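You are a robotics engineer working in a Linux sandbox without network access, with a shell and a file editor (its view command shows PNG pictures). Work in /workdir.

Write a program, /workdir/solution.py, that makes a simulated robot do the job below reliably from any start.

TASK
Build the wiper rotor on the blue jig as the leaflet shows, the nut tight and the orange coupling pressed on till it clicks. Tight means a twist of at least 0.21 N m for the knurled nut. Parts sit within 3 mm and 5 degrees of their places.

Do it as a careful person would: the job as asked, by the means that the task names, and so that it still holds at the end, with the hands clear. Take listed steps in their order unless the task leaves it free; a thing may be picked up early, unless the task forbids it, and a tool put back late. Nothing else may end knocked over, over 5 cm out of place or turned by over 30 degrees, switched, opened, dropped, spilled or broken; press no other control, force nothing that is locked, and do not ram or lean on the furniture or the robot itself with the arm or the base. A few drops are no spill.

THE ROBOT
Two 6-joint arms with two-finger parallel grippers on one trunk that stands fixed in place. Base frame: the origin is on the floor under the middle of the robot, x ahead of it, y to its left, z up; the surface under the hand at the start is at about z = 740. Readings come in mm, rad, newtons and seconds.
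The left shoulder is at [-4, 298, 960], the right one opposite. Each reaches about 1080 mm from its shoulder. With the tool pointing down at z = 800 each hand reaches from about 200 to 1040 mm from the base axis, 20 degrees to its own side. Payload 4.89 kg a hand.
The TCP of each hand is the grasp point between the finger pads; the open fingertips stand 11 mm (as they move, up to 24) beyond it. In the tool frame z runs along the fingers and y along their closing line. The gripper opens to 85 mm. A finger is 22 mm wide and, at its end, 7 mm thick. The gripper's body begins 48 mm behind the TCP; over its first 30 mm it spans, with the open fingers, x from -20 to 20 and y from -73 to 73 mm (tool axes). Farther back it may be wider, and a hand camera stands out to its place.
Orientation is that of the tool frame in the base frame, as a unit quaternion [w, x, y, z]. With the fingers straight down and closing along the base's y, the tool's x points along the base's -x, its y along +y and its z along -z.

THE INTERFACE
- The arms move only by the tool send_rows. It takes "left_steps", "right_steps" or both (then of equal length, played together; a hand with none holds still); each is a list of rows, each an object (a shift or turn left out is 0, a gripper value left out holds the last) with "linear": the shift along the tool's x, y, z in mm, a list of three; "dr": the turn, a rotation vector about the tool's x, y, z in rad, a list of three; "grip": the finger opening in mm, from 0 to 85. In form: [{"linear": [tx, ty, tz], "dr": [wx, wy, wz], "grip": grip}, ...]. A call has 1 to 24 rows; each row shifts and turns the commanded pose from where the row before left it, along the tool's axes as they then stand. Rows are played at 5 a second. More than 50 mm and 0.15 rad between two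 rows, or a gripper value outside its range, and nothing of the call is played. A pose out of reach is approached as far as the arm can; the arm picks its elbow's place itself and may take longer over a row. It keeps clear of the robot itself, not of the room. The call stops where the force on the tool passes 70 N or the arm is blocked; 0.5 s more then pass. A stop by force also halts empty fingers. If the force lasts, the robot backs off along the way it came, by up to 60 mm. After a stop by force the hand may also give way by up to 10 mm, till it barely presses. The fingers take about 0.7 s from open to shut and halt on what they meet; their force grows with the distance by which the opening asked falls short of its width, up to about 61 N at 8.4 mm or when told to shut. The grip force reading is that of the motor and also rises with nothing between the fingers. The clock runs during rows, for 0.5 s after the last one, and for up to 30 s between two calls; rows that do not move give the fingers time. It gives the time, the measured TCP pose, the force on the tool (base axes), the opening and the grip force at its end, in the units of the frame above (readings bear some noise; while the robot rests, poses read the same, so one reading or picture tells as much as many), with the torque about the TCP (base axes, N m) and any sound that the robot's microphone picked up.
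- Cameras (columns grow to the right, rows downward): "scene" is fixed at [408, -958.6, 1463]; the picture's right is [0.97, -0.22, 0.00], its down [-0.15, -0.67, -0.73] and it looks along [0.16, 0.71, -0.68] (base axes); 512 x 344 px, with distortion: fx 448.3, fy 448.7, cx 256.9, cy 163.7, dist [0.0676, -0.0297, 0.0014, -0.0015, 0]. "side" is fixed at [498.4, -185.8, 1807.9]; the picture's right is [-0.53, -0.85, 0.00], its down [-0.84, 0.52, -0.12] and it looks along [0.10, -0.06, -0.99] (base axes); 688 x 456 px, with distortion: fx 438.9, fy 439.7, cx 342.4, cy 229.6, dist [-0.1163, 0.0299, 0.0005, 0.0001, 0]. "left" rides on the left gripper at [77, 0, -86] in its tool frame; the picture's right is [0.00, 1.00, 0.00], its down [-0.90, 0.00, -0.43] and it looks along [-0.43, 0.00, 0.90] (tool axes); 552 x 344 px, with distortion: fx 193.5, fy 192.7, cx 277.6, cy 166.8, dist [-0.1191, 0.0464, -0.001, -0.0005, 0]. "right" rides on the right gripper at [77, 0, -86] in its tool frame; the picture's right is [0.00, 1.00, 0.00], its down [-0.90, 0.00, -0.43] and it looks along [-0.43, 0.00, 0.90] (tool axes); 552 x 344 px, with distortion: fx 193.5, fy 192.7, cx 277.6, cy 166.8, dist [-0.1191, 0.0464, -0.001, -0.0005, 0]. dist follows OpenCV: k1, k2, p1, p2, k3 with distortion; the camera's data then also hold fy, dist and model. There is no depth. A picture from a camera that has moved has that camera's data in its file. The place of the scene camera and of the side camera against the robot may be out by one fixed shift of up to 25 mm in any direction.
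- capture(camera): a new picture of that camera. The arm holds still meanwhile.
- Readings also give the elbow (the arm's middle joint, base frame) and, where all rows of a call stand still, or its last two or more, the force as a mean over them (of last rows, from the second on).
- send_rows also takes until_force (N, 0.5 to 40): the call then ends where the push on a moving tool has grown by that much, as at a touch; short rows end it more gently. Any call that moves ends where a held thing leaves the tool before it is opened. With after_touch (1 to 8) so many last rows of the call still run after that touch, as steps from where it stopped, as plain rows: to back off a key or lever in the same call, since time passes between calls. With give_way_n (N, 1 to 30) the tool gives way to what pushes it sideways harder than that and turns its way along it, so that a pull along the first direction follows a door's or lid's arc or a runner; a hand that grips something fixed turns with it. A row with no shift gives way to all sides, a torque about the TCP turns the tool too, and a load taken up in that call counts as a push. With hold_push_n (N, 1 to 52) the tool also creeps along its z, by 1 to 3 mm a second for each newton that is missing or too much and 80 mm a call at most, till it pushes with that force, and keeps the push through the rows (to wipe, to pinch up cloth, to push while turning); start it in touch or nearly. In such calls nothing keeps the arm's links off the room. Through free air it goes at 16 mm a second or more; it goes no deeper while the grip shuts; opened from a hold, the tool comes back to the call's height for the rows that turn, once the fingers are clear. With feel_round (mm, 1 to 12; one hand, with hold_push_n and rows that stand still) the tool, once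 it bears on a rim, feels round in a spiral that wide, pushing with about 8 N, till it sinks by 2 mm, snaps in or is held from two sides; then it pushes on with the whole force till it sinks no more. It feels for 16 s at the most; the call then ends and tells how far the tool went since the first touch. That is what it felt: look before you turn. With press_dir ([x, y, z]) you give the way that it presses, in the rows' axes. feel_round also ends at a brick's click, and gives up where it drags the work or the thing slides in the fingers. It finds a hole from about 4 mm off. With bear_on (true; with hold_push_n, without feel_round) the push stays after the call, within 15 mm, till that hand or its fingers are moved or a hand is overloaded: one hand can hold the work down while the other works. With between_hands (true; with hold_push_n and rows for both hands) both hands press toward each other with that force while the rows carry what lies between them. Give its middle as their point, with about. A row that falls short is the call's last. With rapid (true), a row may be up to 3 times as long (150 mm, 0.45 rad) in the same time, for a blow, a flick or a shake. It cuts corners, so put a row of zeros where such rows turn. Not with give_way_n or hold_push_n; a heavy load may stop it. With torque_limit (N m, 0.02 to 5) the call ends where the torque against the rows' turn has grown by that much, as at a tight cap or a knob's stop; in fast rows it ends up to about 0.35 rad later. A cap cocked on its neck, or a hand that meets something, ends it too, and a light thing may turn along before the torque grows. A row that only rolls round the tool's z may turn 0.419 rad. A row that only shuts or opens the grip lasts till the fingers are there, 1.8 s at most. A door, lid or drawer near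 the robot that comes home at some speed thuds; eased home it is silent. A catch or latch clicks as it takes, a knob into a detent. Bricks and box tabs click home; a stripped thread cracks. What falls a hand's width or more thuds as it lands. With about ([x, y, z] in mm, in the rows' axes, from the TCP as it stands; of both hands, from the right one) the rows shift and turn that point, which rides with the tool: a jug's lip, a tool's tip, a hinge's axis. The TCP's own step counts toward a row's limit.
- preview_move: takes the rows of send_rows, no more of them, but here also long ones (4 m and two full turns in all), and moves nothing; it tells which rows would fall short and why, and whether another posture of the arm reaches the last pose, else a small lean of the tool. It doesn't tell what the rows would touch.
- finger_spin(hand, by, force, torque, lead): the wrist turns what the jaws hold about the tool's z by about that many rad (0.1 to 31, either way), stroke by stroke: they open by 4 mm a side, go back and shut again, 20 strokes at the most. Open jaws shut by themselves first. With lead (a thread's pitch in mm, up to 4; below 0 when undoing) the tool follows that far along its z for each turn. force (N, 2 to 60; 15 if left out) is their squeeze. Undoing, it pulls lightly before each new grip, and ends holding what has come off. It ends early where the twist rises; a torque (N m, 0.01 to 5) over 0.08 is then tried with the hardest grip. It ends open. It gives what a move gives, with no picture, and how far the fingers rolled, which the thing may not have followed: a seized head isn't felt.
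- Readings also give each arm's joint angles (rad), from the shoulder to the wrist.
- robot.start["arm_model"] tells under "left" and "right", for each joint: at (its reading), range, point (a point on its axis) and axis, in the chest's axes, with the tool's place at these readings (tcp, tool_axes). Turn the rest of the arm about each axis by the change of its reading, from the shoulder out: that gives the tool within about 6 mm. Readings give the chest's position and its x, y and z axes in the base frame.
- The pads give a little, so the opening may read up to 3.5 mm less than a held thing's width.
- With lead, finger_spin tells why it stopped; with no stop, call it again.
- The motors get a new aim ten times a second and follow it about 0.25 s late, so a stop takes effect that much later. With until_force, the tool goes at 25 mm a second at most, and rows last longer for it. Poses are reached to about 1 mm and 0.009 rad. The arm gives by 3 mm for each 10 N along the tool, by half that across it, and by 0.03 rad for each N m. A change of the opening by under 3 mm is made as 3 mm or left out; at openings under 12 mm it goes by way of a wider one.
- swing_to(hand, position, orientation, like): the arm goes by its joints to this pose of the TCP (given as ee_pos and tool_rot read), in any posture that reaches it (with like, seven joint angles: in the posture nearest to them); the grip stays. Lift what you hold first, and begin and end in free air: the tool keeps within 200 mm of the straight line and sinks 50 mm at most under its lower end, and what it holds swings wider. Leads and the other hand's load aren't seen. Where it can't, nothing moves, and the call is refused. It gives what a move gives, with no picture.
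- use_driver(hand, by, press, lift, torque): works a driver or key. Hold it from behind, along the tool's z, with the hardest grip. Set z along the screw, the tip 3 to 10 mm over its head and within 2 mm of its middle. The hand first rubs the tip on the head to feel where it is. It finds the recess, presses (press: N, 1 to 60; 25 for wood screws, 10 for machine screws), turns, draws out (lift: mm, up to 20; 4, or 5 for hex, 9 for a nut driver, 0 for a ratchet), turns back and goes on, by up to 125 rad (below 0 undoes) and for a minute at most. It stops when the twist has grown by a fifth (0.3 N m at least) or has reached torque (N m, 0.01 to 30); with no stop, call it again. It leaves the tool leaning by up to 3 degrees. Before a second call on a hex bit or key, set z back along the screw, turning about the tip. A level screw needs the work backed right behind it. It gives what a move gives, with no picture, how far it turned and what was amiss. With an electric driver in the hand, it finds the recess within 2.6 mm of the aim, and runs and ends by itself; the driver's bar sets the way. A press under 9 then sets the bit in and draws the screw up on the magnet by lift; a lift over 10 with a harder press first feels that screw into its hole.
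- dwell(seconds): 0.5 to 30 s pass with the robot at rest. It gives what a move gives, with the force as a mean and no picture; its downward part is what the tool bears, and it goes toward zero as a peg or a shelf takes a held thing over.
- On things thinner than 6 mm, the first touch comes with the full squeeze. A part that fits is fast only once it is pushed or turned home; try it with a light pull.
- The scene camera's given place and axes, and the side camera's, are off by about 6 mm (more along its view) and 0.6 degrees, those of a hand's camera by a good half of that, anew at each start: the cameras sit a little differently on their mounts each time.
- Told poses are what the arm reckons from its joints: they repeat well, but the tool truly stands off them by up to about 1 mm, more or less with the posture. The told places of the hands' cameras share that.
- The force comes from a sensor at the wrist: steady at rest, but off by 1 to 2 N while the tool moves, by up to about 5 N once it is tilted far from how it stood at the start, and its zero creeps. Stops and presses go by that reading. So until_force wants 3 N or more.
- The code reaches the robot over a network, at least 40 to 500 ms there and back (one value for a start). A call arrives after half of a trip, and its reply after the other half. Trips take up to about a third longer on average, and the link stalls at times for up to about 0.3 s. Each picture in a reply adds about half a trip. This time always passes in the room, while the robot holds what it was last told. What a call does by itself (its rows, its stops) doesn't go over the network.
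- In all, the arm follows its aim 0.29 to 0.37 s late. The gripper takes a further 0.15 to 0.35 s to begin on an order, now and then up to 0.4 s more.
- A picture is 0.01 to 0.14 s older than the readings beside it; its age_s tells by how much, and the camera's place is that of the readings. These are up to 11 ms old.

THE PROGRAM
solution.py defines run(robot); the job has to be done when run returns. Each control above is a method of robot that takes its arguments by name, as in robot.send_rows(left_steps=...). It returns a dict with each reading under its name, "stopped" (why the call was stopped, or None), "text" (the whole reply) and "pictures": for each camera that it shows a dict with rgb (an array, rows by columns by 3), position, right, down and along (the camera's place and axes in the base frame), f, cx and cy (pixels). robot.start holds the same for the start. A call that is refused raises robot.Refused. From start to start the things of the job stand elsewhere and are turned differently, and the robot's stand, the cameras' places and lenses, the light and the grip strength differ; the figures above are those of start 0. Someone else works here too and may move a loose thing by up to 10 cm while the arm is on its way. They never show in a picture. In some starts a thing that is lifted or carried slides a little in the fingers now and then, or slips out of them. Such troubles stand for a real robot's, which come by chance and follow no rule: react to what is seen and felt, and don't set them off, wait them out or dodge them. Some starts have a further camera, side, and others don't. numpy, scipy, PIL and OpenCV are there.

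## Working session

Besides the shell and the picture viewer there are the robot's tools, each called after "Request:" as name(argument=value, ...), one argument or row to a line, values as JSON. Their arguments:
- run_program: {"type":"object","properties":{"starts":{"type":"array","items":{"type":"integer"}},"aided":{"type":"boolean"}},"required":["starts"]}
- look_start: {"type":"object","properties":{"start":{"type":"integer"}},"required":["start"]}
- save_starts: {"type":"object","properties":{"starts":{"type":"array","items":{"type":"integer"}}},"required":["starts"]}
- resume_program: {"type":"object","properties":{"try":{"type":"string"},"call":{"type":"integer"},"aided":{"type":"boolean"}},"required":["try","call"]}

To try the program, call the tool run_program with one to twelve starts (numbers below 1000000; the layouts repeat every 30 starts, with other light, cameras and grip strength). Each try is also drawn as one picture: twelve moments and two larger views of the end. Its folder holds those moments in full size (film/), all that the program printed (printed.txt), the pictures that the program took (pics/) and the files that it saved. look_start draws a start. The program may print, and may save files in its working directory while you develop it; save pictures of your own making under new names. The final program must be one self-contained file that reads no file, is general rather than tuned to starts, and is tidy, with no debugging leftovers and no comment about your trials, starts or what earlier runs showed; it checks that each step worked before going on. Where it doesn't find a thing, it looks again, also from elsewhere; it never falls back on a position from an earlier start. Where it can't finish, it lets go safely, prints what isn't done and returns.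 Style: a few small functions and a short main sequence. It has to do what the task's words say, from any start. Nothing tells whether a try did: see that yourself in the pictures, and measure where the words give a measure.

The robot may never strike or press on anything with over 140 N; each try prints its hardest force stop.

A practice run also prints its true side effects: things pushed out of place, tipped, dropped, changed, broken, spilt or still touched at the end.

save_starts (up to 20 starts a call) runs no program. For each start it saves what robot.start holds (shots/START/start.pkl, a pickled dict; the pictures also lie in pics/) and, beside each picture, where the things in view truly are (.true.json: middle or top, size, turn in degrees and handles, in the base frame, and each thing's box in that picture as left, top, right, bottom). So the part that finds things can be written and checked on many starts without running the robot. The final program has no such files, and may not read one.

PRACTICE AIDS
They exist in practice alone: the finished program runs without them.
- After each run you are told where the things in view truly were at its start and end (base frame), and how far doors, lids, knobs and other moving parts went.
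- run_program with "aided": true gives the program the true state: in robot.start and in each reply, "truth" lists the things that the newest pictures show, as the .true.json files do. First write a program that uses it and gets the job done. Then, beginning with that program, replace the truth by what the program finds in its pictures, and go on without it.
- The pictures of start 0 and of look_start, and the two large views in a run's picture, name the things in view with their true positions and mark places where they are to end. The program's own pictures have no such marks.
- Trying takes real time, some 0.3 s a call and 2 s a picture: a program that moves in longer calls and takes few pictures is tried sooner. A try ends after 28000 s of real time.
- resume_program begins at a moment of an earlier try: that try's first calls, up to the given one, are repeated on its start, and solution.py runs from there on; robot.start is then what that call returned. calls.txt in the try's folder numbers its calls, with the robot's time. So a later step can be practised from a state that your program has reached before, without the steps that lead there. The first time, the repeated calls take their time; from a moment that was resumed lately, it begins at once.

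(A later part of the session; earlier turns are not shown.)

```bash
cd /workdir; cat src/6_steps.py src/7_debug.py src/9_lay.py
```

```text
# ---------------------------------------------------------------- the steps

def present(bench, rod, foot, above):
    """Brings the held part over its place, turned as it must sit and with room for the hand."""
    arm, grasp = bench.arm, bench.arm.held
    yaws = bench.jig.yaw - grasp.turn + np.array(ARMS) if grasp.name in ("shaft", "spider") else None
    yaw, free = best_yaw(arm, grasp, bench.seat(rod), foot, bench.around(rod), yaws)
    note("present", grasp.name, yaw, free)  # DBG
    if free < 0:
        raise Trouble(f"there is no room for the hand to fit the {grasp.name}")
    carry(bench, arm, bench.tips[rod] if grasp.name in ("bush", "roller") else bench.seat(rod), above, yaw)


def stand(bench, rod, foot):
    """The shaft between the jig's pins, or a rod into its socket."""
    present(bench, rod, foot, foot + 38)
    enter(bench.arm, bench.seat(rod), foot)


def thread(bench, rod, foot):
    """A bush or a roller over the tip of its rod, and down as far as the rod lets the hand go."""
    arm = bench.arm
    lowest = max(foot - 2, ROD_TIP - 43 - KINDS[arm.held.name].hang)
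    present(bench, rod, lowest, ROD_TIP + 25)
    enter(arm, bench.tips[rod], ROD_TIP - 15)
    lower(arm, bench.seat(rod), ROD_TIP - 32)
    lower(arm, bench.seat(rod), lowest)


def slide_on(bench, rod, foot):
    """A part down over the shaft's tip, till it rests."""
    name = bench.arm.held.name
    present(bench, rod, foot, SHAFT_TIP + 18)
    enter(bench.arm, bench.jig.xy, foot + KINDS[name].proud, play=4 if name in ("spider", "coupling") else 10)


FITTING = {"shaft": stand, "rod": stand, "bush": thread, "roller": thread}


def straighten(bench):
    """Takes each rod that leans by its top roller and sets it upright, so that the spider's holes meet it."""
    arm, (grasp, _), foot = bench.arm, next(grasps("roller")), ROLLER_TOP - 24
    for rod, tip in enumerate(bench.tips):
        lean = (tip - bench.seat(rod)) * 0.8
        if np.linalg.norm(lean) > 1.5:
            note("straighten", rod, lean)  # DBG
            yaw, _ = best_yaw(arm, grasp, bench.seat(rod), foot, bench.around(rod))
            pos = grasp.pos(bench.seat(rod), foot, yaw)
            arm.travel(at(pos[:2] + lean, TRAVEL), yaw)
            arm.grip(grasp.opening + 6)
            arm.go(pos + at(lean, 45))
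            arm.feel(pos + at(lean, 0))
            arm.grip(KINDS["roller"].width - 3)
            arm.go(pos)
            arm.grip(grasp.opening)
            arm.rise(step=20)


def top_height(bench, opening, expected):
    """Feels for the top of what is on the shaft with the fingertips; returns by how much it is too high."""
    arm = bench.arm
    arm.rise(TRAVEL + 10, step=10)
    arm.grip(opening)
    arm.feel(at(bench.jig.xy, expected + FINGERTIPS - 3))
    note("top height", arm.pos[2] - FINGERTIPS - expected)  # DBG
    return arm.pos[2] - FINGERTIPS - expected


def tighten(bench):
    """Runs the nut down the thread till it takes well over the twist that is asked for."""
    arm, (grasp, _), seat = bench.arm, next(grasps("nut")), STEPS[bench.done][2]
    arm.travel(at(bench.jig.xy, TRAVEL), arm.bearing(bench.jig.xy))
    arm.grip(grasp.opening)
    arm.feel(grasp.pos(bench.jig.xy, seat + KINDS["nut"].proud, arm.yaw))
    for _ in range(4):
        reply = arm.read(bench.robot.finger_spin(hand=arm.side, by=24, force=15, torque=0.32, lead=2.2))
        log(arm, [], {}); note("spin", arm.pos, reply.get("fingers rolled"), reply["text"][-60:])  # DBG
        if reply["stopped"]:
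            break
    height = top_height(bench, 17, seat + KINDS["nut"].height)
    arm.rise(step=15)
    if "rose to the torque" not in reply["text"] or height > 3:
        raise Trouble("the nut did not come tight at the end of its thread")


def press_home(bench):
    """Presses on the coupling with the shut fingers, ever harder, till it has clicked."""
    arm, top = bench.arm, STEPS[bench.done][2] + KINDS["coupling"].height
    arm.travel(at(bench.jig.xy, TRAVEL + 10), arm.bearing(bench.jig.xy))
    top_height(bench, 0, top)
    for push in (15, 25, 35, 45, 52):
        if "snap" not in arm.heard:
            arm.send([{}] * 8, hold_push_n=push)
            note("press", push, arm.pos, arm.force)  # DBG
    height = top_height(bench, 0, top)
    arm.rise(TRAVEL + 10, step=10)
    if "snap" not in arm.heard or height > 3:
        raise Trouble("the coupling did not click home")


def find_tip(bench, views, rod, steps):
    """Where a rod's tip leans to: seen on the bare rod, or on the top roller where little of it is bare."""
    seat = bench.seat(rod)
    top = max([JIG_TOP + 16] + [foot + KINDS[name].height for name, k, foot in steps if k == rod and name != "rod"])
    if ROD_TIP - top > 60:
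        return find_rod(views, at(seat, ROD_FOOT), top + 3)
    xy, _, share = fit(KINDS["roller"].shape, views, seat, 0, top - 32, (6, 3, 1.5))
    return Part("rod", seat + (xy - seat) * (ROD_TIP - ROD_FOOT) / (top - ROD_FOOT), 0, share)


def rod_stands(bench, rod, tip):
    """Makes sure of a rod that seems to stand in its socket by shutting the fingers on it."""
    arm, (grasp, _), foot = bench.arm, next(grasps("rod")), ROD_FOOT + 10
    yaw, free = best_yaw(arm, grasp, tip.xy, foot, bench.around(rod))
    note("in place rod", tip, tip.xy - bench.seat(rod), free)  # DBG
    if tip.score < 0.5 or free < 0:
        return False
    arm.travel(at(tip.xy, TRAVEL), yaw)
    arm.grip(grasp.opening)
    arm.go(grasp.pos(tip.xy, foot + 40, yaw))
    arm.feel(grasp.pos(tip.xy, foot, yaw))
    arm.grip(grasp.width - 4)
    there = abs(arm.width - grasp.width) < 2
    note("pinch", arm.width)  # DBG
    arm.grip(grasp.opening)
    arm.rise(step=20)
    arm.grip(85)
    return there


def in_place(bench, offered=True):
    """Looks at the rotor, twice if need be: tells whether this step's part is on, and finds the rods' tips."""
    arm, (name, rod, foot) = bench.arm, STEPS[bench.done]
    arm.rise()
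    arm.grip(85)
    for offsets in (85 * heading((90, 150, 210, 270)), 65 * heading((290, 240, 120, 70))):
        tag("inspect", name, rod, foot)  # DBG
        views = [arm.look_from(at(bench.jig.xy + offset, TRAVEL + 86), 0) for offset in offsets]
        if not offered:
            there = False
        elif name == "rod":
            there = rod_stands(bench, rod, find_tip(bench, views, rod, []))
        else:
            fits = [fit(KINDS[name].shape, views, bench.seat(rod), bench.jig.yaw, height)
                    for height in {foot, foot + KINDS[name].proud}]
            note("in place", name, *[c for xy, yaw, share in fits for c in (xy - bench.seat(rod), yaw, share)])  # DBG
            there = max(share for _, _, share in fits) > (0.42 if name in ("spider", "disc") else 0.32)
            there = there and (name != "shaft" or has_stem(views, bench.jig.xy, JIG_TOP))
        if there or not offered:
            break
    steps = STEPS[:bench.done + there]
    if len(steps) < 17:
        tips = [find_tip(bench, views, k, steps) for k in range(min(len(steps) - 1, 3))]
        note("tips", *[c for k, t in enumerate(tips) for c in (t.xy - bench.seat(k), t.score)])  # DBG
        bench.tips = [tip.xy for tip in tips]
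    return there


def tidy(bench):
    """Puts down what a hand still holds, and gets the left arm out of the way."""
    for arm in (bench.left, bench.arm):
        if arm.held:
            put_down(bench, arm)
        arm.rise()
    park(bench.left)


def fit_next(bench):
    """Fits the leaflet's next part; where that goes amiss, it looks round and tries again."""
    name, rod, foot = STEPS[bench.done]
    note("STEP", bench.done, name, rod, bench.arm.reply["time"])  # DBG
    offered = False
    for again in range(10):
        try:
            if again:
                tidy(bench)
                if in_place(bench, offered):
                    return
                survey(bench)
            if again or not bench.done:
                make_room(bench)
            if name == "spider":
                straighten(bench)
            take(bench, name, bench.seat(rod))
            offered, bench.arm.heard = True, ""
            FITTING.get(name, slide_on)(bench, rod, foot)
            release(bench.arm)
            if in_place(bench):
                return
            print(f"The {name} is not in its place; looking again.")
        except Lost as why:
            note("LOST", str(why))  # DBG
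            print(f"It seems that {why}; looking again.")
    raise Trouble(f"the {name} could not be fitted")


def let_go(bench):
    """Leaves both hands empty and clear of the work, as far as that can be done."""
    for action in (tidy, lambda bench: park(bench.arm)):
        try:
            action(bench)
        except (Trouble, bench.robot.Refused) as why:
            print(f"While clearing up, {why}.")


def run(robot):
    bench = Bench(robot)
    try:
        prepare(bench)
        for name, _, _ in STEPS:
            fit_next(bench)
            if name == "nut":
                tighten(bench)
            if name == "coupling":
                press_home(bench)
            bench.done += 1
        print("The rotor is built, the nut is tight and the coupling has clicked.")
    except (Trouble, robot.Refused) as why:
        note("STOPPED", str(why))  # DBG
        print(f"Stopped: {why}.  Not done:", ", ".join(name for name, _, _ in STEPS[bench.done:]))
    let_go(bench)
    tag("end"); bench.arm.look_from(at(bench.jig.xy - (120, 0), TABLE + 330), 0)  # DBG


_LOG = {"call": 0, "pics": []}


def note(*things):
    def short(x):
        if isinstance(x, Part):
            return "%s %s yaw %.1f sc %.2f" % (x.name + {"upright": "", "lying": "/L", "inverted": "/I"}[x.pose], np.round(x.xy, 1), x.yaw, x.score)
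        return np.round(x, 2).tolist() if isinstance(x, (np.ndarray, float, np.floating)) else x
    with open("log.txt", "a") as f:
        print("#%d" % _LOG["call"], *[short(x) for x in things], file=f)


def log(arm, rows, options):
    _LOG["call"] += 1
    r = arm.reply
    heard = [line for line in r["text"].split("\n") if line.startswith("heard")]
    if arm.held and abs(arm.width - _LOG.get("w", 0)) > 0.5 and _LOG.get("held"):
        note("    width changed", _LOG["w"], arm.width)
    _LOG["w"], _LOG["held"] = arm.width, arm.held
    if "short" in r["text"] or "reach" in r["text"]:
        note("    TEXT", r["text"].replace("\n", " | "))
    if r["stopped"] or heard:
        note("   ", arm.side, arm.pos, "F", arm.force, "w", arm.width, heard, (r["stopped"] or "").replace("the force on the tool changed by as much as was asked", "TOUCH").split("; the commanded")[0][:150])


def log_look(arm, reply):
    _LOG["call"] += 1
    import pickle
    _LOG["pics"].append(dict(call=_LOG["call"], side=arm.side, pos=arm.pos, axes=arm.axes, yaw=arm.yaw, tilt=arm.tilt, width=arm.width,
                             mount=arm.mount, truth=reply.get("truth"), tag=_LOG.get("tag")))
    pickle.dump(_LOG["pics"], open("looks.pkl", "wb"))


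_TORTURE = {}


def torture(arm, rows, options):
    """Practice only: opens the fingers at a random moment of a carry."""
    if not arm.held or not _TORTURE:
        return
    rng = _LOG.setdefault("rng", np.random.default_rng(int(abs(arm.robot.start["right_ee_pos"][0]) * 10 + abs(arm.robot.start["pictures"]["scene"]["position"][0]) * 100)))
    if _LOG.get("grasp") is not arm.held:
        _LOG["grasp"], chances = arm.held, _TORTURE.get(arm.held.name, [])
        plain = arm.held.pose == "upright" and abs(arm.held.tilt) < 36
        _LOG["rows"] = rng.integers(2, 27) if plain and chances and chances.pop(0) else 10 ** 6
    if options:
        _LOG["rows"] = 10 ** 6
    if _LOG["rows"] < len(rows):
        k = _LOG["rows"]
        rows = rows[:k + 3]
        rows[k] = dict(rows[k], grip=arm.held.width + 8)
        name, arm.held = arm.held.name, None
        arm.send(rows)
        note("TORTURE", name, arm.pos)
        raise Lost(f"the {name} was let fall for practice")
    _LOG["rows"] -= len(rows)


def tag(*what):
    _LOG["tag"] = what


def lay_rod(bench, part, turn):
    arm = bench.arm
    grasp = [g for g, c in grasps(part.name) if g.tilt == 34][0]
    yaw, free = best_yaw(arm, grasp, part.xy, part.floor, bench.obstacles(but=part))
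    pick(bench, arm, part, grasp, yaw)
    arm.rise(1060, step=25)
    arm.held = Grasp("rod", 8, 0, np.zeros(3), pose="lying")
    xy = free_spots(bench, arm)[0]
    yaw = arm.bearing(xy) + turn
    arm.go(at(xy, 1060), yaw, -52)
    arm.go(at(xy + 45 * heading(yaw), 830))
    arm.feel(at(xy + 45 * heading(yaw), 755))
    arm.held = None
    arm.grip(50)
    arm.rise(900, step=15)
    arm.go(at(xy, 1000), yaw, 0)
    examine(bench, "rod", xy)


def right(bench):
    for again in range(3):
        try:
            if again:
                tidy(bench)
                survey(bench)
            for _ in range(6):
                for part in [p for p in bench.loose if p.pose != "upright"]:
                    note("RIGHT", part, part.pose)
                    shift(bench, part)
            return
        except Lost as why:
            note("LOST", str(why))


def run(robot):
    bench = Bench(robot)
    try:
        prepare(bench)
        first = lambda name: sorted([p for p in bench.loose if p.name == name], key=lambda p: -np.linalg.norm(p.xy - bench.jig.xy) + 3 * abs(p.xy[1] - bench.jig.xy[1] - 45) * (name == "rod"))[0]
        for name in ("bush", "nut", "coupling", "rod"):
            try:
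                note("LAY", name)
                if name == "rod":
                    lay_rod(bench, first(name), 130)
                else:
                    part = first(name)
                    part.pose = "inverted"
                    shift(bench, part)
                part = bench.loose[-1]
                note("LAID", part, part.pose)
                if name == "coupling" and part.pose == "lying":
                    part.yaw += 180
                    shift(bench, part)
                    note("FLIPPED", bench.loose[-1], bench.loose[-1].pose)
                if name == "bush" and part.pose == "lying":
                    pick_low(bench, bench.arm, part, *plan_low(bench, bench.arm, part, [w for w in fetching(part) if w[1]]))
                    put = put_down(bench, bench.arm)
                    examine(bench, name, put.xy)
            except Trouble as why:
                note("lay failed", str(why))
                tidy(bench)
                survey(bench)
            right(bench)
        note("END", *bench.loose)
    except (Trouble, robot.Refused) as why:
        note("STOPPED", str(why))
```

```bash
cd /workdir; for s in 9 3 18; do echo "=== $s"; grep -E "LAY|LAID|FLIPPED|RIGHT|examined|pick low|put down|LOST|failed|TEXT|STOPPED|END|gripped|lowered" runs/021_start$s/log.txt | cut -c1-260; cat runs/021_start$s/printed.txt | tail -8; done
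```

```text
=== 9
#49 examined [822.45, -458.53] 915.0 coupling/L [ 822.1 -459. ] yaw 321.7 sc 0.42 coupling [ 822.5 -459.2] yaw 0.0 sc 0.74 coupling [ 822.5 -459.2] yaw 0.0 sc 0.74
#49 LAY bush
#49 pick low bush/I [ 639.7 -423.1] yaw 0.0 sc 0.51 [628.57, -423.15, 767.68] 0 38 -52 17.8
#54 gripped [629.5, -422.8, 766.0] [0.93, 0.35, -1.68] 17.6 20.9 [1.3, 1.7, 5.0]
#56 put down bush lying [604.82, -439.11] -15.0 17.9
#60 lowered [604.78, -438.67, 743.64] aim [604.82, -439.11] 736.0
#76 examined [604.82, -439.11] 850.0 bush/L [ 607.2 -434.9] yaw 165.6 sc 0.56 bush [ 606.6 -434.5] yaw 0.0 sc 0.13 bush [ 609.3 -435.1] yaw 0.0 sc 0.13
#76 LAID bush/L [ 607.2 -434.9] yaw 165.6 sc 0.56 lying
#76 pick low bush/L [ 607.2 -434.9] yaw 165.6 sc 0.56 [607.23, -434.9, 766.0] 185.59 0 0 17.8
#82 gripped [607.7, -435.1, 764.3] [0.47, -0.2, -1.7] 17.6 21.5 [-0.2, 0.0, 3.3]
#84 put down bush lying [604.82, -439.11] -15.0 33.11
#88 lowered [605.11, -438.95, 739.9] aim [604.82, -439.11] 736.0
#104 examined [604.82, -439.11] 850.0 bush/L [ 604.9 -437.7] yaw 165.9 sc 0.62 bush [ 604.9 -437.8] yaw 0.0 sc 0.13 bush [ 605.2 -437.9] yaw 0.0 sc 0.14
#104 RIGHT bush/L [ 604.9 -437.7] yaw 165.9 sc 0.62 lying
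#104 pick low bush/L [ 604.9 -437.7] yaw 165.9 sc 0.62 [594.03, -434.98, 767.68] 345.94 38 -52 17.8
#109 gripped [594.3, -435.1, 766.0] [0.27, -0.12, -1.68] 17.2 21.5 [0.6, 0.8, 4.6]
#111 put down bush upright [584.82, -439.11] -15.0 10.82
#115 lowered [584.61, -439.01, 746.63] aim [584.82, -439.11] 736.0
#131 examined [584.82, -439.11] 850.0 bush/L [ 584.2 -438.6] yaw 101.6 sc 0.52 bush [ 584.1 -438. ] yaw 0.0 sc 0.66 bush [ 584.1 -438. ] yaw 0.0 sc 0.65
#131 LAY nut
#131 pick low nut/I [ 566.9 -288.6] yaw 0.0 sc 0.76 [555.76, -288.57, 767.68] 0 38 -52 31.6
#136 gripped [556.3, -288.1, 765.4] [0.54, 0.47, -2.28] 31.6 21.9 [1.3, 1.5, 4.8]
#138 put down nut lying [524.82, -259.11] 0.0 12.92
#142 lowered [524.52, -259.28, 739.51] aim [524.82, -259.11] 736.0
#158 examined [524.82, -259.11] 850.0 nut/L [ 525.1 -259.5] yaw -1.0 sc 0.58 nut [ 524.3 -259.7] yaw 0.0 sc 0.08 nut [ 524.6 -259.9] yaw 0.0 sc 0.09
#158 LAID nut/L [ 525.1 -259.5] yaw -1.0 sc 0.58 lying
#158 RIGHT nut/L [ 525.1 -259.5] yaw -1.0 sc 0.58 lying
#158 pick low nut/L [ 525.1 -259.5] yaw -1.0 sc 0.58 [513.96, -259.33, 767.68] -1.01 38 -52 31.6
#163 gripped [514.0, -259.2, 765.2] [0.04, 0.13, -2.48] 30.8 21.2 [1.0, 0.6, 4.6]
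#165 put down nut upright [504.82, -259.11] 0.0 14.65
#169 lowered [504.01, -258.77, 746.19] aim [504.82, -259.11] 736.0
#185 examined [504.82, -259.11] 850.0 nut/L [ 500.4 -252.7] yaw 114.5 sc 0.29 nut [ 503.5 -258.6] yaw 0.0 sc 0.73 nut [ 503.5 -258.6] yaw 0.0 sc 0.73
#185 LAY coupling
#185 pick low coupling/I [ 822.5 -459.2] yaw 0.0 sc 0.74 [819.63, -448.38, 767.68] 285 38 -52 25.7
#191 gripped [819.9, -448.0, 765.7] [0.27, 0.38, -1.98] 25.6 21.4 [0.3, -0.8, 2.9]
#193 put down coupling lying [864.82, -499.11] -165.0 9.02
#197 lowered [865.5, -499.47, 741.29] aim [864.82, -499.11] 736.0
#202     TEXT time: 378.5 | left_ee_pos: [419.3, 520.6, 1079.7] | left_tool_rot: [0.0, 0.0, 1.0, 0.0] | left_ft_force: [-0.4, -0.5, 0.1] | left_ft_torque: [0.06, -0.02, 0.0] | left_grip_width: 85.2 | left_grip_force: 0.1 | left_joint angles: [-0.641, -0.34, 0.
#203     TEXT time: 379.6 | left_ee_pos: [419.4, 520.5, 1079.7] | left_tool_rot: [0.0, 0.0, 1.0, 0.0] | left_ft_force: [0.0, -0.6, 0.1] | left_ft_torque: [0.08, 0.02, -0.01] | left_grip_width: 85.2 | left_grip_force: 0.2 | left_joint angles: [-0.641, -0.34, 0.
#204     TEXT time: 380.6 | left_ee_pos: [419.4, 520.5, 1079.7] | left_tool_rot: [0.0, 0.0, 1.0, 0.0] | left_ft_force: [-0.2, -0.5, 0.2] | left_ft_torque: [0.06, -0.01, 0.0] | left_grip_width: 85.2 | left_grip_force: 0.0 | left_joint angles: [-0.641, -0.34, 0.
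#205 STOPPED row 1 steps farther than a row can; nothing moved
=== 3
#49 examined [578.55, -675.38] 850.0 coupling/L [ 579.  -674.9] yaw 227.4 sc 0.33 coupling [ 579.  -675.1] yaw 0.0 sc 0.65 coupling [ 579.  -675.1] yaw 0.0 sc 0.66
#49 LAY bush
#49 pick low bush/I [ 427.1 -701.7] yaw 0.0 sc 0.49 [415.9, -701.67, 767.68] 0 38 -52 17.8
#54 gripped [415.7, -701.5, 765.8] [-0.2, 0.17, -1.88] 17.6 22.8 [0.3, -0.2, 3.6]
#56 put down bush lying [394.33, -679.59] -60.0 79.27
#60 lowered [394.55, -679.05, 743.16] aim [394.33, -679.59] 736.0
#77 examined [394.33, -679.59] 850.0 bush/L [ 393.7 -677.6] yaw 119.9 sc 0.65 bush [ 394.  -678.2] yaw 0.0 sc 0.17 bush [ 393.9 -678. ] yaw 0.0 sc 0.17
#77 LAID bush/L [ 393.7 -677.6] yaw 119.9 sc 0.65 lying
#77 pick low bush/L [ 393.7 -677.6] yaw 119.9 sc 0.65 [393.73, -677.62, 766.0] 99.86 0 0 17.8
#82 gripped [394.1, -677.5, 764.1] [0.37, 0.12, -1.9] 20.2 37.7 [-0.9, -0.7, 3.3]
#84 put down bush lying [394.33, -679.59] -60.0 69.69
#88 lowered [394.36, -679.48, 740.0] aim [394.33, -679.59] 736.0
#104 examined [394.33, -679.59] 850.0 bush/L [ 393.7 -679.1] yaw 144.5 sc 0.67 bush [ 394.  -679.1] yaw 0.0 sc 0.18 bush [ 393.8 -678.9] yaw 0.0 sc 0.18
#104 RIGHT bush/L [ 393.7 -679.1] yaw 144.5 sc 0.67 lying
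#104 pick low bush/L [ 393.7 -679.1] yaw 144.5 sc 0.67 [405.95, -687.76, 765.44] 324.54 -52 38 17.8
#109 gripped [406.1, -688.3, 763.6] [0.15, -0.54, -1.84] 17.3 23.6 [-0.9, -0.1, 3.9]
#111 put down bush upright [394.33, -679.59] -60.0 69.09
#115 lowered [394.25, -679.37, 744.92] aim [394.33, -679.59] 736.0
#132 examined [394.33, -679.59] 850.0 bush/L [ 394.8 -676.8] yaw 170.3 sc 0.44 bush [ 395.5 -676.7] yaw 0.0 sc 0.73 bush [ 395.5 -676.7] yaw 0.0 sc 0.72
#132 LAY nut
#132 pick low nut/I [ 709.1 -531.5] yaw 0.0 sc 0.75 [709.09, -542.71, 767.68] 90 38 -52 31.6
#137 gripped [709.1, -543.2, 765.2] [0.01, -0.49, -2.48] 31.0 23.6 [-0.2, 0.2, 4.0]
#138 lay failed the nut slipped out of the fingers
#168 examined [579.0, -675.35] 850.0 coupling/L [ 578.7 -674.7] yaw 225.6 sc 0.34 coupling [ 578.9 -675. ] yaw 0.0 sc 0.75 coupling [ 578.9 -675. ] yaw 0.0 sc 0.75
#168 LAY coupling
#168 pick low coupling/I [ 578.9 -675. ] yaw 0.0 sc 0.75 [567.76, -675.0, 767.68] 0 38 -52 25.7
#173 gripped [568.3, -675.5, 765.7] [0.54, -0.5, -1.98] 25.9 27.9 [0.1, -0.6, 3.1]
#175 put down coupling lying [534.33, -699.59] -45.0 59.91
#179 lowered [534.76, -699.75, 739.67] aim [534.33, -699.59] 736.0
#196 examined [534.33, -699.59] 850.0 coupling/L [ 529.5 -700.9] yaw 314.7 sc 0.56 coupling [ 529.  -701.1] yaw 0.0 sc 0.23 coupling [ 529.4 -701.4] yaw 0.0 sc 0.20
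#196 LAID coupling/L [ 529.5 -700.9] yaw 314.7 sc 0.56 lying
#196 pick low coupling/L [ 529.5 -700.9] yaw 494.7 sc 0.56 [521.68, -692.96, 767.68] 674.73 38 -52 25.7
#201 gripped [521.9, -693.6, 765.6] [0.22, -0.64, -2.08] 25.9 24.2 [-1.4, -2.8, 2.5]
#203 put down coupling upright [514.33, -699.59] -45.0 72.19
#207 lowered [514.77, -699.73, 739.62] aim [514.33, -699.59] 736.0
#224 examined [514.33, -699.59] 850.0 coupling/L [ 514.3 -699.3] yaw 129.1 sc 0.31 coupling/I [ 514.1 -699.1] yaw 0.0 sc 0.23 coupling/I [ 514.1 -699.1] yaw 0.0 sc 0.21
#224 FLIPPED coupling/L [ 514.3 -699.3] yaw 129.1 sc 0.31 lying
#224 RIGHT coupling/L [ 514.3 -699.3] yaw 129.1 sc 0.31 lying
#224 pick low coupling/L [ 514.3 -699.3] yaw 129.1 sc 0.31 [507.3, -690.61, 767.68] 309.1 38 -52 25.7
#229 gripped [507.3, -690.5, 765.5] [0.0, 0.11, -2.18] 25.6 23.8 [-0.6, -0.6, 2.6]
#231 put down coupling upright [514.33, -699.59] -45.0 72.19
#235 lowered [514.61, -699.92, 739.54] aim [514.33, -699.59] 736.0
#252 examined [514.33, -699.59] 850.0 coupling/L [ 514.  -699.6] yaw 134.0 sc 0.56 coupling [ 514.3 -699.3] yaw 0.0 sc 0.18 coupling [ 514.3 -699.3] yaw 0.0 sc 0.19
#252 RIGHT coupling/L [ 514.  -699.6] yaw 134.0 sc 0.56 lying
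#252 pick low coupling/L [ 514.  -699.6] yaw 134.0 sc 0.56 [506.21, -691.52, 767.68] 313.96 38 -52 25.7
#257 gripped [506.5, -692.1, 765.8] [0.29, -0.58, -1.88] 25.6 23.0 [-0.3, -1.6, 3.0]
#259 put down coupling upright [514.33, -699.59] -45.0 72.19
#263 lowered [513.94, -699.94, 738.96] aim [514.33, -699.59] 736.0
#280 examined [514.33, -699.59] 850.0 coupling/L [ 513.7 -698.9] yaw 3.6 sc 0.35 coupling [ 513.5 -699.4] yaw 0.0 sc 0.75 coupling [ 513.5 -699.4] yaw 0.0 sc 0.75
#280 LAY rod
#286 gripped [755.4, -251.9, 862.8] [0.07, -0.33, -0.27] 7.9 40.1 [-0.3, -1.7, 0.7]
#287 lay failed the rod slipped out of the fingers
#317 examined [512.77, -699.98] 850.0 coupling/L [ 512.8 -699.3] yaw 226.5 sc 0.33 coupling [ 513.5 -699.4] yaw 0.0 sc 0.66 coupling [ 513.5 -699.4] yaw 0.0 sc 0.67
#317 END roller [ 612.3 -395.1] yaw 0.0 sc 0.98 roller [ 672.3 -426.6] yaw 0.0 sc 0.96 rod [ 764.2 -299.2] yaw 0.0 sc 0.72 rod [ 763.  -256.4] yaw 0.0 sc 0.66 rod [ 764.7 -344. ] yaw 0.0 sc 0.73 roller [ 538.8 -176.1] yaw 0.0 sc 0.92 bush [ 553.3 -454.2] yaw 0
=== 18
#50 examined [770.91, -594.32] 850.0 coupling/L [ 770.9 -594.4] yaw 216.6 sc 0.32 coupling [ 771.  -594.3] yaw 0.0 sc 0.83 coupling [ 771.  -594.3] yaw 0.0 sc 0.83
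#50 LAY bush
#50 pick low bush/I [664.3 -50.7] yaw 0.0 sc 0.61 [669.86, -60.39, 767.68] 120 38 -52 17.8
#55 gripped [671.0, -60.3, 765.6] [1.14, 0.09, -2.08] 17.2 21.0 [-1.3, 1.2, 3.0]
#57 put down bush lying [614.52, -60.45] -45.0 13.83
#58     TEXT time: 97.9 | left_ee_pos: [419.4, 519.7, 1080.1] | left_tool_rot: [0.0, 0.0, 1.0, 0.0] | left_ft_force: [0.2, -0.4, -0.3] | left_ft_torque: [0.06, 0.02, -0.01] | left_grip_width: 85.2 | left_grip_force: 0.0 | left_joint angles: [-0.637, -0.34, 0.0
#59     TEXT time: 98.9 | left_ee_pos: [419.3, 519.7, 1080.1] | left_tool_rot: [0.0, 0.0, 1.0, 0.0] | left_ft_force: [0.2, -0.5, -0.7] | left_ft_torque: [0.06, 0.01, -0.01] | left_grip_width: 85.2 | left_grip_force: 0.0 | left_joint angles: [-0.639, -0.342, 0.
#60     TEXT time: 99.9 | left_ee_pos: [419.3, 519.7, 1080.0] | left_tool_rot: [0.0, 0.0, 1.0, 0.0] | left_ft_force: [0.2, -0.6, -0.6] | left_ft_torque: [0.08, 0.02, -0.01] | left_grip_width: 85.2 | left_grip_force: 0.1 | left_joint angles: [-0.637, -0.342, 0.
#60 lay failed the hand did not get to its place
#60 put down bush lying [614.52, -60.45] -45.0 13.83
#64 lowered [614.9, -60.73, 743.13] aim [614.52, -60.45] 736.0
#97 examined [770.73, -594.19] 850.0 coupling/L [ 771.3 -594.1] yaw 1.0 sc 0.34 coupling [ 770.9 -594.4] yaw 0.0 sc 0.80 coupling [ 770.9 -594.4] yaw 0.0 sc 0.80
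#127 examined [770.64, -594.44] 850.0 coupling/L [ 770.8 -594.4] yaw 0.3 sc 0.32 coupling [ 770.8 -594.4] yaw 0.0 sc 0.81 coupling [ 770.8 -594.4] yaw 0.0 sc 0.81
#135 examined [613.52, -60.45] 985.0 bush/L [613.7 -59.4] yaw 125.7 sc 0.45 bush [612.  -58.2] yaw 0.0 sc 0.09 bush [612.  -58.2] yaw 0.0 sc 0.08
#135 RIGHT bush/L [613.7 -59.4] yaw 125.7 sc 0.45 lying
#135 pick low bush/L [613.7 -59.4] yaw 125.7 sc 0.45 [620.2, -68.49, 767.68] 125.67 38 -52 17.8
#140 gripped [619.6, -69.0, 765.6] [-0.6, -0.51, -2.08] 17.6 20.3 [-1.2, 2.2, -0.5]
#142 put down bush upright [634.52, -40.45] -90.0 12.66
#149 lowered [634.33, -40.32, 746.21] aim [634.52, -40.45] 736.0
#160 examined [634.52, -40.45] 985.0 bush/L [632.7 -38.8] yaw 169.9 sc 0.40 bush [633.3 -39.1] yaw 0.0 sc 0.45 bush [633.3 -39.1] yaw 0.0 sc 0.46
#160 LAY nut
#160 pick low nut/I [ 770.3 -455.2] yaw 0.0 sc 0.74 [762.43, -463.14, 767.68] 45 38 -52 31.6
#165 gripped [763.4, -462.7, 765.0] [0.97, 0.44, -2.68] 32.0 26.6 [-0.4, 0.0, 2.5]
#167 put down nut lying [734.52, -500.45] 52.5 18.23
#171 lowered [734.77, -501.16, 739.76] aim [734.52, -500.45] 736.0
#187 examined [734.52, -500.45] 850.0 nut/L [ 732.  -500.7] yaw 52.3 sc 0.64 nut [ 732.4 -499.9] yaw 0.0 sc 0.10 nut [ 732.3 -499.7] yaw 0.0 sc 0.10
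#187 LAID nut/L [ 732.  -500.7] yaw 52.3 sc 0.64 lying
#187 RIGHT nut/L [ 732.  -500.7] yaw 52.3 sc 0.64 lying
#187 pick low nut/L [ 732.  -500.7] yaw 52.3 sc 0.64 [725.14, -509.51, 767.68] 52.25 38 -52 31.6
#192 gripped [725.5, -509.7, 765.1] [0.36, -0.19, -2.58] 31.2 20.2 [-1.5, -0.3, -0.3]
#194 put down nut upright [734.52, -500.45] 37.5 29.53
#198 lowered [734.56, -501.21, 745.71] aim [734.52, -500.45] 736.0
#214 examined [734.52, -500.45] 850.0 nut/L [ 741.5 -502.2] yaw 3.0 sc 0.26 nut [ 732.7 -502.4] yaw 0.0 sc 0.70 nut [ 732.7 -502.4] yaw 0.0 sc 0.70
#214 LAY coupling
#214 pick low coupling/I [ 770.8 -594.4] yaw 0.0 sc 0.81 [762.9, -602.33, 767.68] 45 38 -52 25.7
#219 gripped [762.8, -601.6, 765.5] [-0.1, 0.73, -2.18] 26.0 20.3 [-0.5, -0.1, 2.5]
#221 put down coupling lying [734.52, -640.45] -75.0 99.0
#222     TEXT time: 383.7 | left_ee_pos: [419.4, 519.6, 1079.9] | left_tool_rot: [0.0, 0.0, 1.0, 0.0] | left_ft_force: [0.1, -0.4, -0.4] | left_ft_torque: [0.06, 0.0, -0.01] | left_grip_width: 85.2 | left_grip_force: 0.1 | left_joint angles: [-0.639, -0.34, 0.
#223     TEXT time: 384.8 | left_ee_pos: [419.3, 519.8, 1079.9] | left_tool_rot: [0.0, 0.0, 1.0, 0.0] | left_ft_force: [-0.1, -0.8, -0.3] | left_ft_torque: [0.11, -0.03, 0.0] | left_grip_width: 85.2 | left_grip_force: 0.1 | left_joint angles: [-0.639, -0.34, 0
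#224     TEXT time: 385.8 | left_ee_pos: [419.3, 519.7, 1079.9] | left_tool_rot: [0.0, 0.0, 1.0, 0.0] | left_ft_force: [0.1, -0.5, -0.3] | left_ft_torque: [0.07, -0.01, 0.0] | left_grip_width: 85.2 | left_grip_force: 0.2 | left_joint angles: [-0.639, -0.34, 0.
#224 lay failed the hand did not get to its place
#224 put down coupling lying [734.52, -640.45] -75.0 99.0
#225     TEXT time: 387.4 | left_ee_pos: [419.3, 519.8, 1079.9] | left_tool_rot: [0.0, 0.0, 1.0, 0.0] | left_ft_force: [0.1, -0.5, -0.3] | left_ft_torque: [0.07, -0.01, 0.0] | left_grip_width: 85.2 | left_grip_force: 0.1 | left_joint angles: [-0.639, -0.34, 0.
#226     TEXT time: 388.4 | left_ee_pos: [419.3, 519.7, 1079.9] | left_tool_rot: [0.0, 0.0, 1.0, 0.0] | left_ft_force: [0.1, -0.6, -0.2] | left_ft_torque: [0.07, 0.0, 0.0] | left_grip_width: 85.2 | left_grip_force: 0.0 | left_joint angles: [-0.639, -0.34, 0.0,
#227     TEXT time: 389.4 | left_ee_pos: [419.3, 519.7, 1079.9] | left_tool_rot: [0.0, 0.0, 1.0, 0.0] | left_ft_force: [0.0, -0.6, -0.3] | left_ft_torque: [0.09, -0.02, 0.0] | left_grip_width: 85.2 | left_grip_force: 0.0 | left_joint angles: [-0.639, -0.34, 0.
#227 STOPPED the hand did not get to its place
```

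```bash
cd /workdir; for s in 9 18; do echo "=== $s"; grep TEXT runs/021_start$s/log.txt | sed -e 's/left_[a-z_ ]*: [^|]*|//g' | cut -c1-900 | awk 'NR==1||NR==3||NR==4||NR==6'; done; tail -12 runs/021_start9/calls.txt | cut -c1-300
```

```text
=== 9
#202     TEXT time: 378.5 |         right_ee_pos: [874.3, -471.6, 985.1] | right_tool_rot: [-0.224, 0.548, 0.79, 0.16] | right_ft_force: [0.8, 0.0, -0.1] | right_ft_torque: [-0.04, 0.07, 0.08] | right_grip_width: 85.2 | right_grip_force: 0.0 | right_joint angles: [-0.353, 1.216, 0.0, 0.044, 0.878, 1.152, 0.777] | right_elbow: [436.0, -550.9, 1108.2] | right hand out of reach, approached as far as the arm can: row 16 (row 16: joint 3 at its end (1 is at the shoulder); short by 2.0 mm and 0.07 rad) | right joints allow a turn about the tool's z of: [2.269, -3.84] | chest position: [-0.2, 0.2, 960.2] | chest axes: [[1.0, 0.0001, 0.0], [-0.0001, 1.0, -0.0001], [0.0, 0.0001, 1.0]]
#204     TEXT time: 380.6 |         right_ee_pos: [872.2, -470.7, 984.1] | right_tool_rot: [-0.22, 0.523, 0.809, 0.157] | right_ft_force: [0.7, -0.4, -0.5] | right_ft_torque: [0.03, 0.08, 0.06] | right_grip_width: 85.2 | right_grip_force: 0.0 | right_joint angles: [-0.347, 1.223, 0.0, 0.028, 0.867, 1.169, 0.723] | right_elbow: [438.0, -549.2, 1105.0] | right hand out of reach, approached as far as the arm can: row 1 (row 1: joint 3 at its end (1 is at the shoulder); short by 3.0 mm and 0.105 rad) | right joints allow a turn about the tool's z of: [2.269, -3.665] | chest position: [-0.2, 0.1, 960.2] | chest axes: [[1.0, 0.0, 0.0], [0.0, 1.0, 0.0], [0.0, 0.0, 1.0]]
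=== 18
#58     TEXT time: 97.9 |         right_ee_pos: [651.1, -66.7, 927.8] | right_tool_rot: [-0.392, -0.391, 0.81, -0.193] | right_ft_force: [0.8, -2.0, -0.8] | right_ft_torque: [0.09, 0.16, -0.13] | right_grip_width: 17.2 | right_grip_force: 20.6 | right_joint angles: [0.463, 1.285, 0.0, 0.098, 0.529, 1.915, -0.279] | right_elbow: [422.1, -232.1, 1080.0] | right hand out of reach, approached as far as the arm can: row 10 (row 10: joint 3 at its end (1 is at the shoulder); short by 1.0 mm and 0.052 rad) | right joints allow a turn about the tool's z of: [3.316, -2.793] | chest position: [-0.2, -0.0, 959.9] | chest axes: [[1.0, 0.0, 0.0001], [0.0, 1.0, 0.0], [-0.0001, 0.0, 1.0]]
#60     TEXT time: 99.9 |         right_ee_pos: [646.7, -69.7, 927.6] | right_tool_rot: [-0.402, -0.34, 0.835, -0.164] | right_ft_force: [0.9, -1.5, -0.8] | right_ft_torque: [0.08, 0.17, -0.13] | right_grip_width: 17.2 | right_grip_force: 20.3 | right_joint angles: [0.435, 1.319, 0.0, 0.021, 0.471, 1.834, -0.216] | right_elbow: [431.1, -241.0, 1064.9] | right hand out of reach, approached as far as the arm can: row 1 (row 1: joint 3 at its end (1 is at the shoulder); short by 1.0 mm and 0.07 rad) | right joints allow a turn about the tool's z of: [3.142, -2.793] | chest position: [-0.2, -0.0, 959.9] | chest axes: [[1.0, 0.0, 0.0], [0.0, 1.0, 0.0], [0.0, 0.0, 1.0]]
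#222     TEXT time: 383.7 |         right_ee_pos: [755.2, -614.5, 824.3] | right_tool_rot: [-0.434, -0.121, 0.891, -0.057] | right_ft_force: [0.1, -0.4, -0.5] | right_ft_torque: [0.03, 0.04, 0.04] | right_grip_width: 26.0 | right_grip_force: 20.3 | right_joint angles: [-0.314, 1.452, 0.0, 0.026, 0.66, 2.016, -0.387] | right_elbow: [463.0, -544.0, 1009.9] | right hand out of reach, approached as far as the arm can: row 5 (row 5: joint 3 at its end (1 is at the shoulder); short by 3.0 mm and 0.105 rad) | right joints allow a turn about the tool's z of: [3.316, -2.618] | chest position: [-0.2, -0.0, 959.9] | chest axes: [[1.0, -0.0001, 0.0], [0.0001, 1.0, 0.0], [0.0, 0.0, 1.0]]
#224     TEXT time: 385.8 |         right_ee_pos: [752.4, -615.6, 825.3] | right_tool_rot: [-0.432, -0.1, 0.895, -0.05] | right_ft_force: [0.3, -0.6, -1.1] | right_ft_torque: [0.03, 0.11, 0.0] | right_grip_width: 26.0 | right_grip_force: 19.9 | right_joint angles: [-0.323, 1.452, 0.0, 0.021, 0.651, 1.993, -0.36] | right_elbow: [462.0, -548.0, 1009.9] | right hand out of reach, approached as far as the arm can: row 1 (row 1: joint 3 at its end (1 is at the shoulder); short by 3.0 mm and 0.105 rad) | right joints allow a turn about the tool's z of: [3.316, -2.618] | chest position: [-0.2, -0.0, 959.9] | chest axes: [[1.0, 0.0, 0.0], [0.0, 1.0, 0.0], [0.0, 0.0, 1.0]]
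194 362.2 s send_rows
195 363.2 s send_rows
196 363.4 s capture
197 366.8 s send_rows
198 368.8 s send_rows
199 370.4 s send_rows
200 372.1 s send_rows
201 374.3 s send_rows
202 378.5 s send_rows
203 379.6 s send_rows
204 380.6 s send_rows
205 382.1 s send_rows
```

```bash
cd /workdir; cat src/9_torture.py; cat ed.py; cat build.sh; sed -n '/#132 LAY nut/,/#138/p;/#280 LAY rod/,/#288/p' runs/021_start3/log.txt | cut -c1-300; grep -h TORTURE runs/020_*/log.txt
```

```text
_TORTURE.update(roller=[0, 0, 1, 0, 0, 0, 0, 1, 0, 0, 0, 1], bush=[0, 1, 0, 0, 1], rod=[0, 1], coupling=[1], nut=[1])
def sub(f,a,b):
    f='/workdir/src/'+f; s=open(f).read(); assert s.count(a)==1,(f,s.count(a),a); open(f,'w').write(s.replace(a,b))
def between(f,a,b,new):
    f='/workdir/src/'+f; s=open(f).read(); i=s.index(a); j=s.index(b,i+1) if b else len(s); open(f,'w').write(s[:i]+new+s[j:])
#!/bin/sh
# dev build (with debug lines); "./build.sh final" strips them
cd /workdir
if [ "$1" = final ]; then cat src/[1-6]_*.py | grep -v '# DBG' > solution.py
else cat src/[1-7]_*.py $1 > solution.py; fi
python3 -c "import solution"
#132 LAY nut
#132 pick low nut/I [ 709.1 -531.5] yaw 0.0 sc 0.75 [709.09, -542.71, 767.68] 90 38 -52 31.6
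#137 gripped [709.1, -543.2, 765.2] [0.01, -0.49, -2.48] 31.0 23.6 [-0.2, 0.2, 4.0]
#138     right [708.9, -542.9, 824.9] F [-0.7, 0.0, 0.7] w 25.9 [] stopped in row 5 (right hand): the held thing left the tool
#280 LAY rod
#286 gripped [755.4, -251.9, 862.8] [0.07, -0.33, -0.27] 7.9 40.1 [-0.3, -1.7, 0.7]
#287     right [755.5, -251.9, 968.3] F [-0.2, -1.6, 0.0] w 1.4 [] stopped in row 5 (right hand): the held thing left the tool
#287 lay failed the rod slipped out of the fingers
#304 stem [428.8, 27.34] 0.11
#304 stem [395.27, -193.46] 0.68
#304 found rod [ 764.2 -299.2] yaw 0.0 sc 0.72 rod [ 763.  -256.4] yaw 0.0 sc 0.66 rod [ 764.7 -344. ] yaw 0.0 sc 0.73 spider [428.8  27.3] yaw 17.3 sc 0.83 shaft [ 395.3 -193.5] yaw 64.4 sc 0.71 disc [ 723.3 -126.6] yaw 0.0 sc 0.76 disc [ 852.3 -387.6] yaw 0.0 sc 0.51 roller [ 612.3 -395.1] yaw 0.0
#317 examined [512.77, -699.98] 850.0 coupling/L [ 512.8 -699.3] yaw 226.5 sc 0.33 coupling [ 513.5 -699.4] yaw 0.0 sc 0.66 coupling [ 513.5 -699.4] yaw 0.0 sc 0.67
#317 END roller [ 612.3 -395.1] yaw 0.0 sc 0.98 roller [ 672.3 -426.6] yaw 0.0 sc 0.96 rod [ 764.2 -299.2] yaw 0.0 sc 0.72 rod [ 763.  -256.4] yaw 0.0 sc 0.66 rod [ 764.7 -344. ] yaw 0.0 sc 0.73 roller [ 538.8 -176.1] yaw 0.0 sc 0.92 bush [ 553.3 -454.2] yaw 0.0 sc 0.48 bush [ 587.3 -121.9] yaw 0.0 
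#106 TORTURE rod [584.5, -256.5, 928.4]
#191 TORTURE bush [564.7, -251.4, 943.9]
#138 TORTURE rod [701.0, -157.7, 908.7]
#215 TORTURE bush [622.6, -143.2, 821.4]
#421 TORTURE roller [700.6, -233.6, 941.0]
#557 TORTURE roller [642.0, -225.5, 837.5]
#819 TORTURE coupling [803.4, -308.7, 987.2]
#103 TORTURE rod [651.2, -160.0, 908.3]
#177 TORTURE bush [704.7, -373.9, 838.2]
#344 TORTURE roller [648.5, -290.5, 944.4]
#576 TORTURE roller [670.2, -246.3, 987.7]
#833 TORTURE nut [674.4, -201.1, 978.1]
#862 TORTURE coupling [825.0, -436.0, 842.1]
```

```bash
cd /workdir; cat dev.py
```

```text
import importlib.util, subprocess, glob, sys
import numpy as np, cv2
from lib0 import loadpic, start, truth, sheet, zoom, ortho
np.set_printoptions(suppress=True, precision=2, linewidth=170)
exec(''.join(open(f).read() for f in sorted(glob.glob('/workdir/src/[1-8]_*.py'))))
def rpics(run, s, cam='right'):
    return [loadpic(f) for f in sorted(glob.glob(f'/workdir/runs/{run:03d}_start{s}/pics/*{cam}.png'))[1:]]
def tparts(s, name):
    return [np.array(t['centre'], float) for t in truth(s % 30) if t['name'] == name]
def tjig(s):
    return np.mean(tparts(s, 'guide rod'), axis=0)[:2] - (140, 0)
def vortho(v, c, half, z, n=300):
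    g = np.linspace(half, -half, n); X, Y = np.meshgrid(g + c[0], g + c[1], indexing='ij')
    u, w = v.pixels(np.dstack([X, Y, np.full_like(X, z)]))
    return cv2.remap(v.picture['rgb'], u.astype(np.float32), w.astype(np.float32), cv2.INTER_CUBIC)[..., ::-1].copy()
def bright(im, k=None):
    im = im.astype(np.float32); return np.clip(im * (k or min(2.5, 245 / np.percentile(im, 99.7))), 0, 255).astype(np.uint8)
class FakeArm(Arm):
    def __init__(self):
        self.mount=np.zeros(6); p=np.radians(25.48); al=np.array([-np.sin(p),0,np.cos(p)]); r=np.array([0,1.,0])
        self.seats=[np.column_stack([[76.87,0,-85.86],r,np.cross(al,r),al])]
def setup(run,s,n=8):
    arm=FakeArm(); V=[View(p,arm.mount) for p in rpics(run,s)]
    jig=Part('jig',tjig(s)+(3,-5)); calibrate(arm,V[:n],jig)
    for v in V: v.remount(arm.mount)
    return arm,V,jig
def planimg(plan):
    c=np.nan_to_num(plan.colour); L,a,b=c[...,0],c[...,1],c[...,2]; g=L-(a+b)/3
    return np.clip(np.exp(np.dstack([g+b,g,g+a]))*120,0,255).astype(np.uint8)[::-1,::-1].copy()
class PlanArm(FakeArm):
    def __init__(self,side):
        FakeArm.__init__(self); S=start(0); self.side=side
        self.base=np.array(S["arm_model"][side]["point"][0])+S["chest position"]
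def fakebench(s):
    b=Bench.__new__(Bench); b.arm=PlanArm('right'); b.left=PlanArm('left'); j=tjig(s)
    b.jig=Part('jig',j); b.rack=Part('rack',j+(140,0)); b.leaflet=Part('leaflet',j+(188,0)); b.done=0
    b.loose=[Part(n,c[:2],floor=TABLE+4*(n=="rod")) for n,t in (('rod','guide rod'),('bush','thrust bush'),('roller','wiper roller')) for c in tparts(s,t)]
    return b
import pickle
def looks(run,s):
    d=f'/workdir/runs/{run:03d}_start{s}'; L=pickle.load(open(glob.glob(d+'/**/looks.pkl',recursive=True)[0],'rb'))
    fs=sorted(f for f in glob.glob(d+'/pics/*.png') if not f.split('/')[-1].startswith('000_'))
    fs.sort(key=lambda f:int(f.split('/')[-1].split('_')[0])); assert len(fs)==len(L),(len(fs),len(L))
    for l,f in zip(L,fs): l['file']=f
    return L
def lview(l): return View(loadpic(l['file']),l['mount'])
def crop(v,X,half=30,n=300,pts=None,gamma=.75):
    X=np.asarray(X,float); u,w=v.pixels(X); h=half*v.picture['f']/((X-v.eye)@v.axes[:,2]); k=n/(2*h)
    M=np.array([[k,0,n/2-k*u],[0,k,n/2-k*w]],float)
    im=cv2.warpAffine(v.picture['rgb'][...,::-1].copy(),M,(n,n),flags=cv2.INTER_CUBIC); im=(255*(im/255.)**gamma).astype(np.uint8)
    for P,c in pts or []:
        for a,b in zip(*v.pixels(np.asarray(P,float))): cv2.circle(im,(int(round(k*(a-u)+n/2)),int(round(k*(b-w)+n/2))),1,c,-1)
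    return im
def tnear(l,name,xy):
    T=[t for t in l['truth'] or [] if name in t['name']]
    return min(T,key=lambda t:np.linalg.norm(np.array(t['centre'][:len(xy)])-xy)) if T else None
def recal(run,s):
    """looks of a run with the mount calibrated by the present code"""
    L=looks(run,s); R=[l for l in L if l['side']=='right']; n=[i for i,l in enumerate(R) if l['tag']]; n=n[0] if n else len(R)
    arm=FakeArm(); V=[View(loadpic(l['file']),arm.mount) for l in R[n-6:n]]
    arm.seats=[l['axes'].T@np.column_stack([v.told_eye-l['pos'],v.told_axes]) for l,v in zip(R[n-6:n],V)]
    jig=Part('jig',tjig(s)+(3,-5)); calibrate(arm,V,jig)
    for l in R: l['mount']=arm.mount
    return R,jig
def note(*a): pass
```

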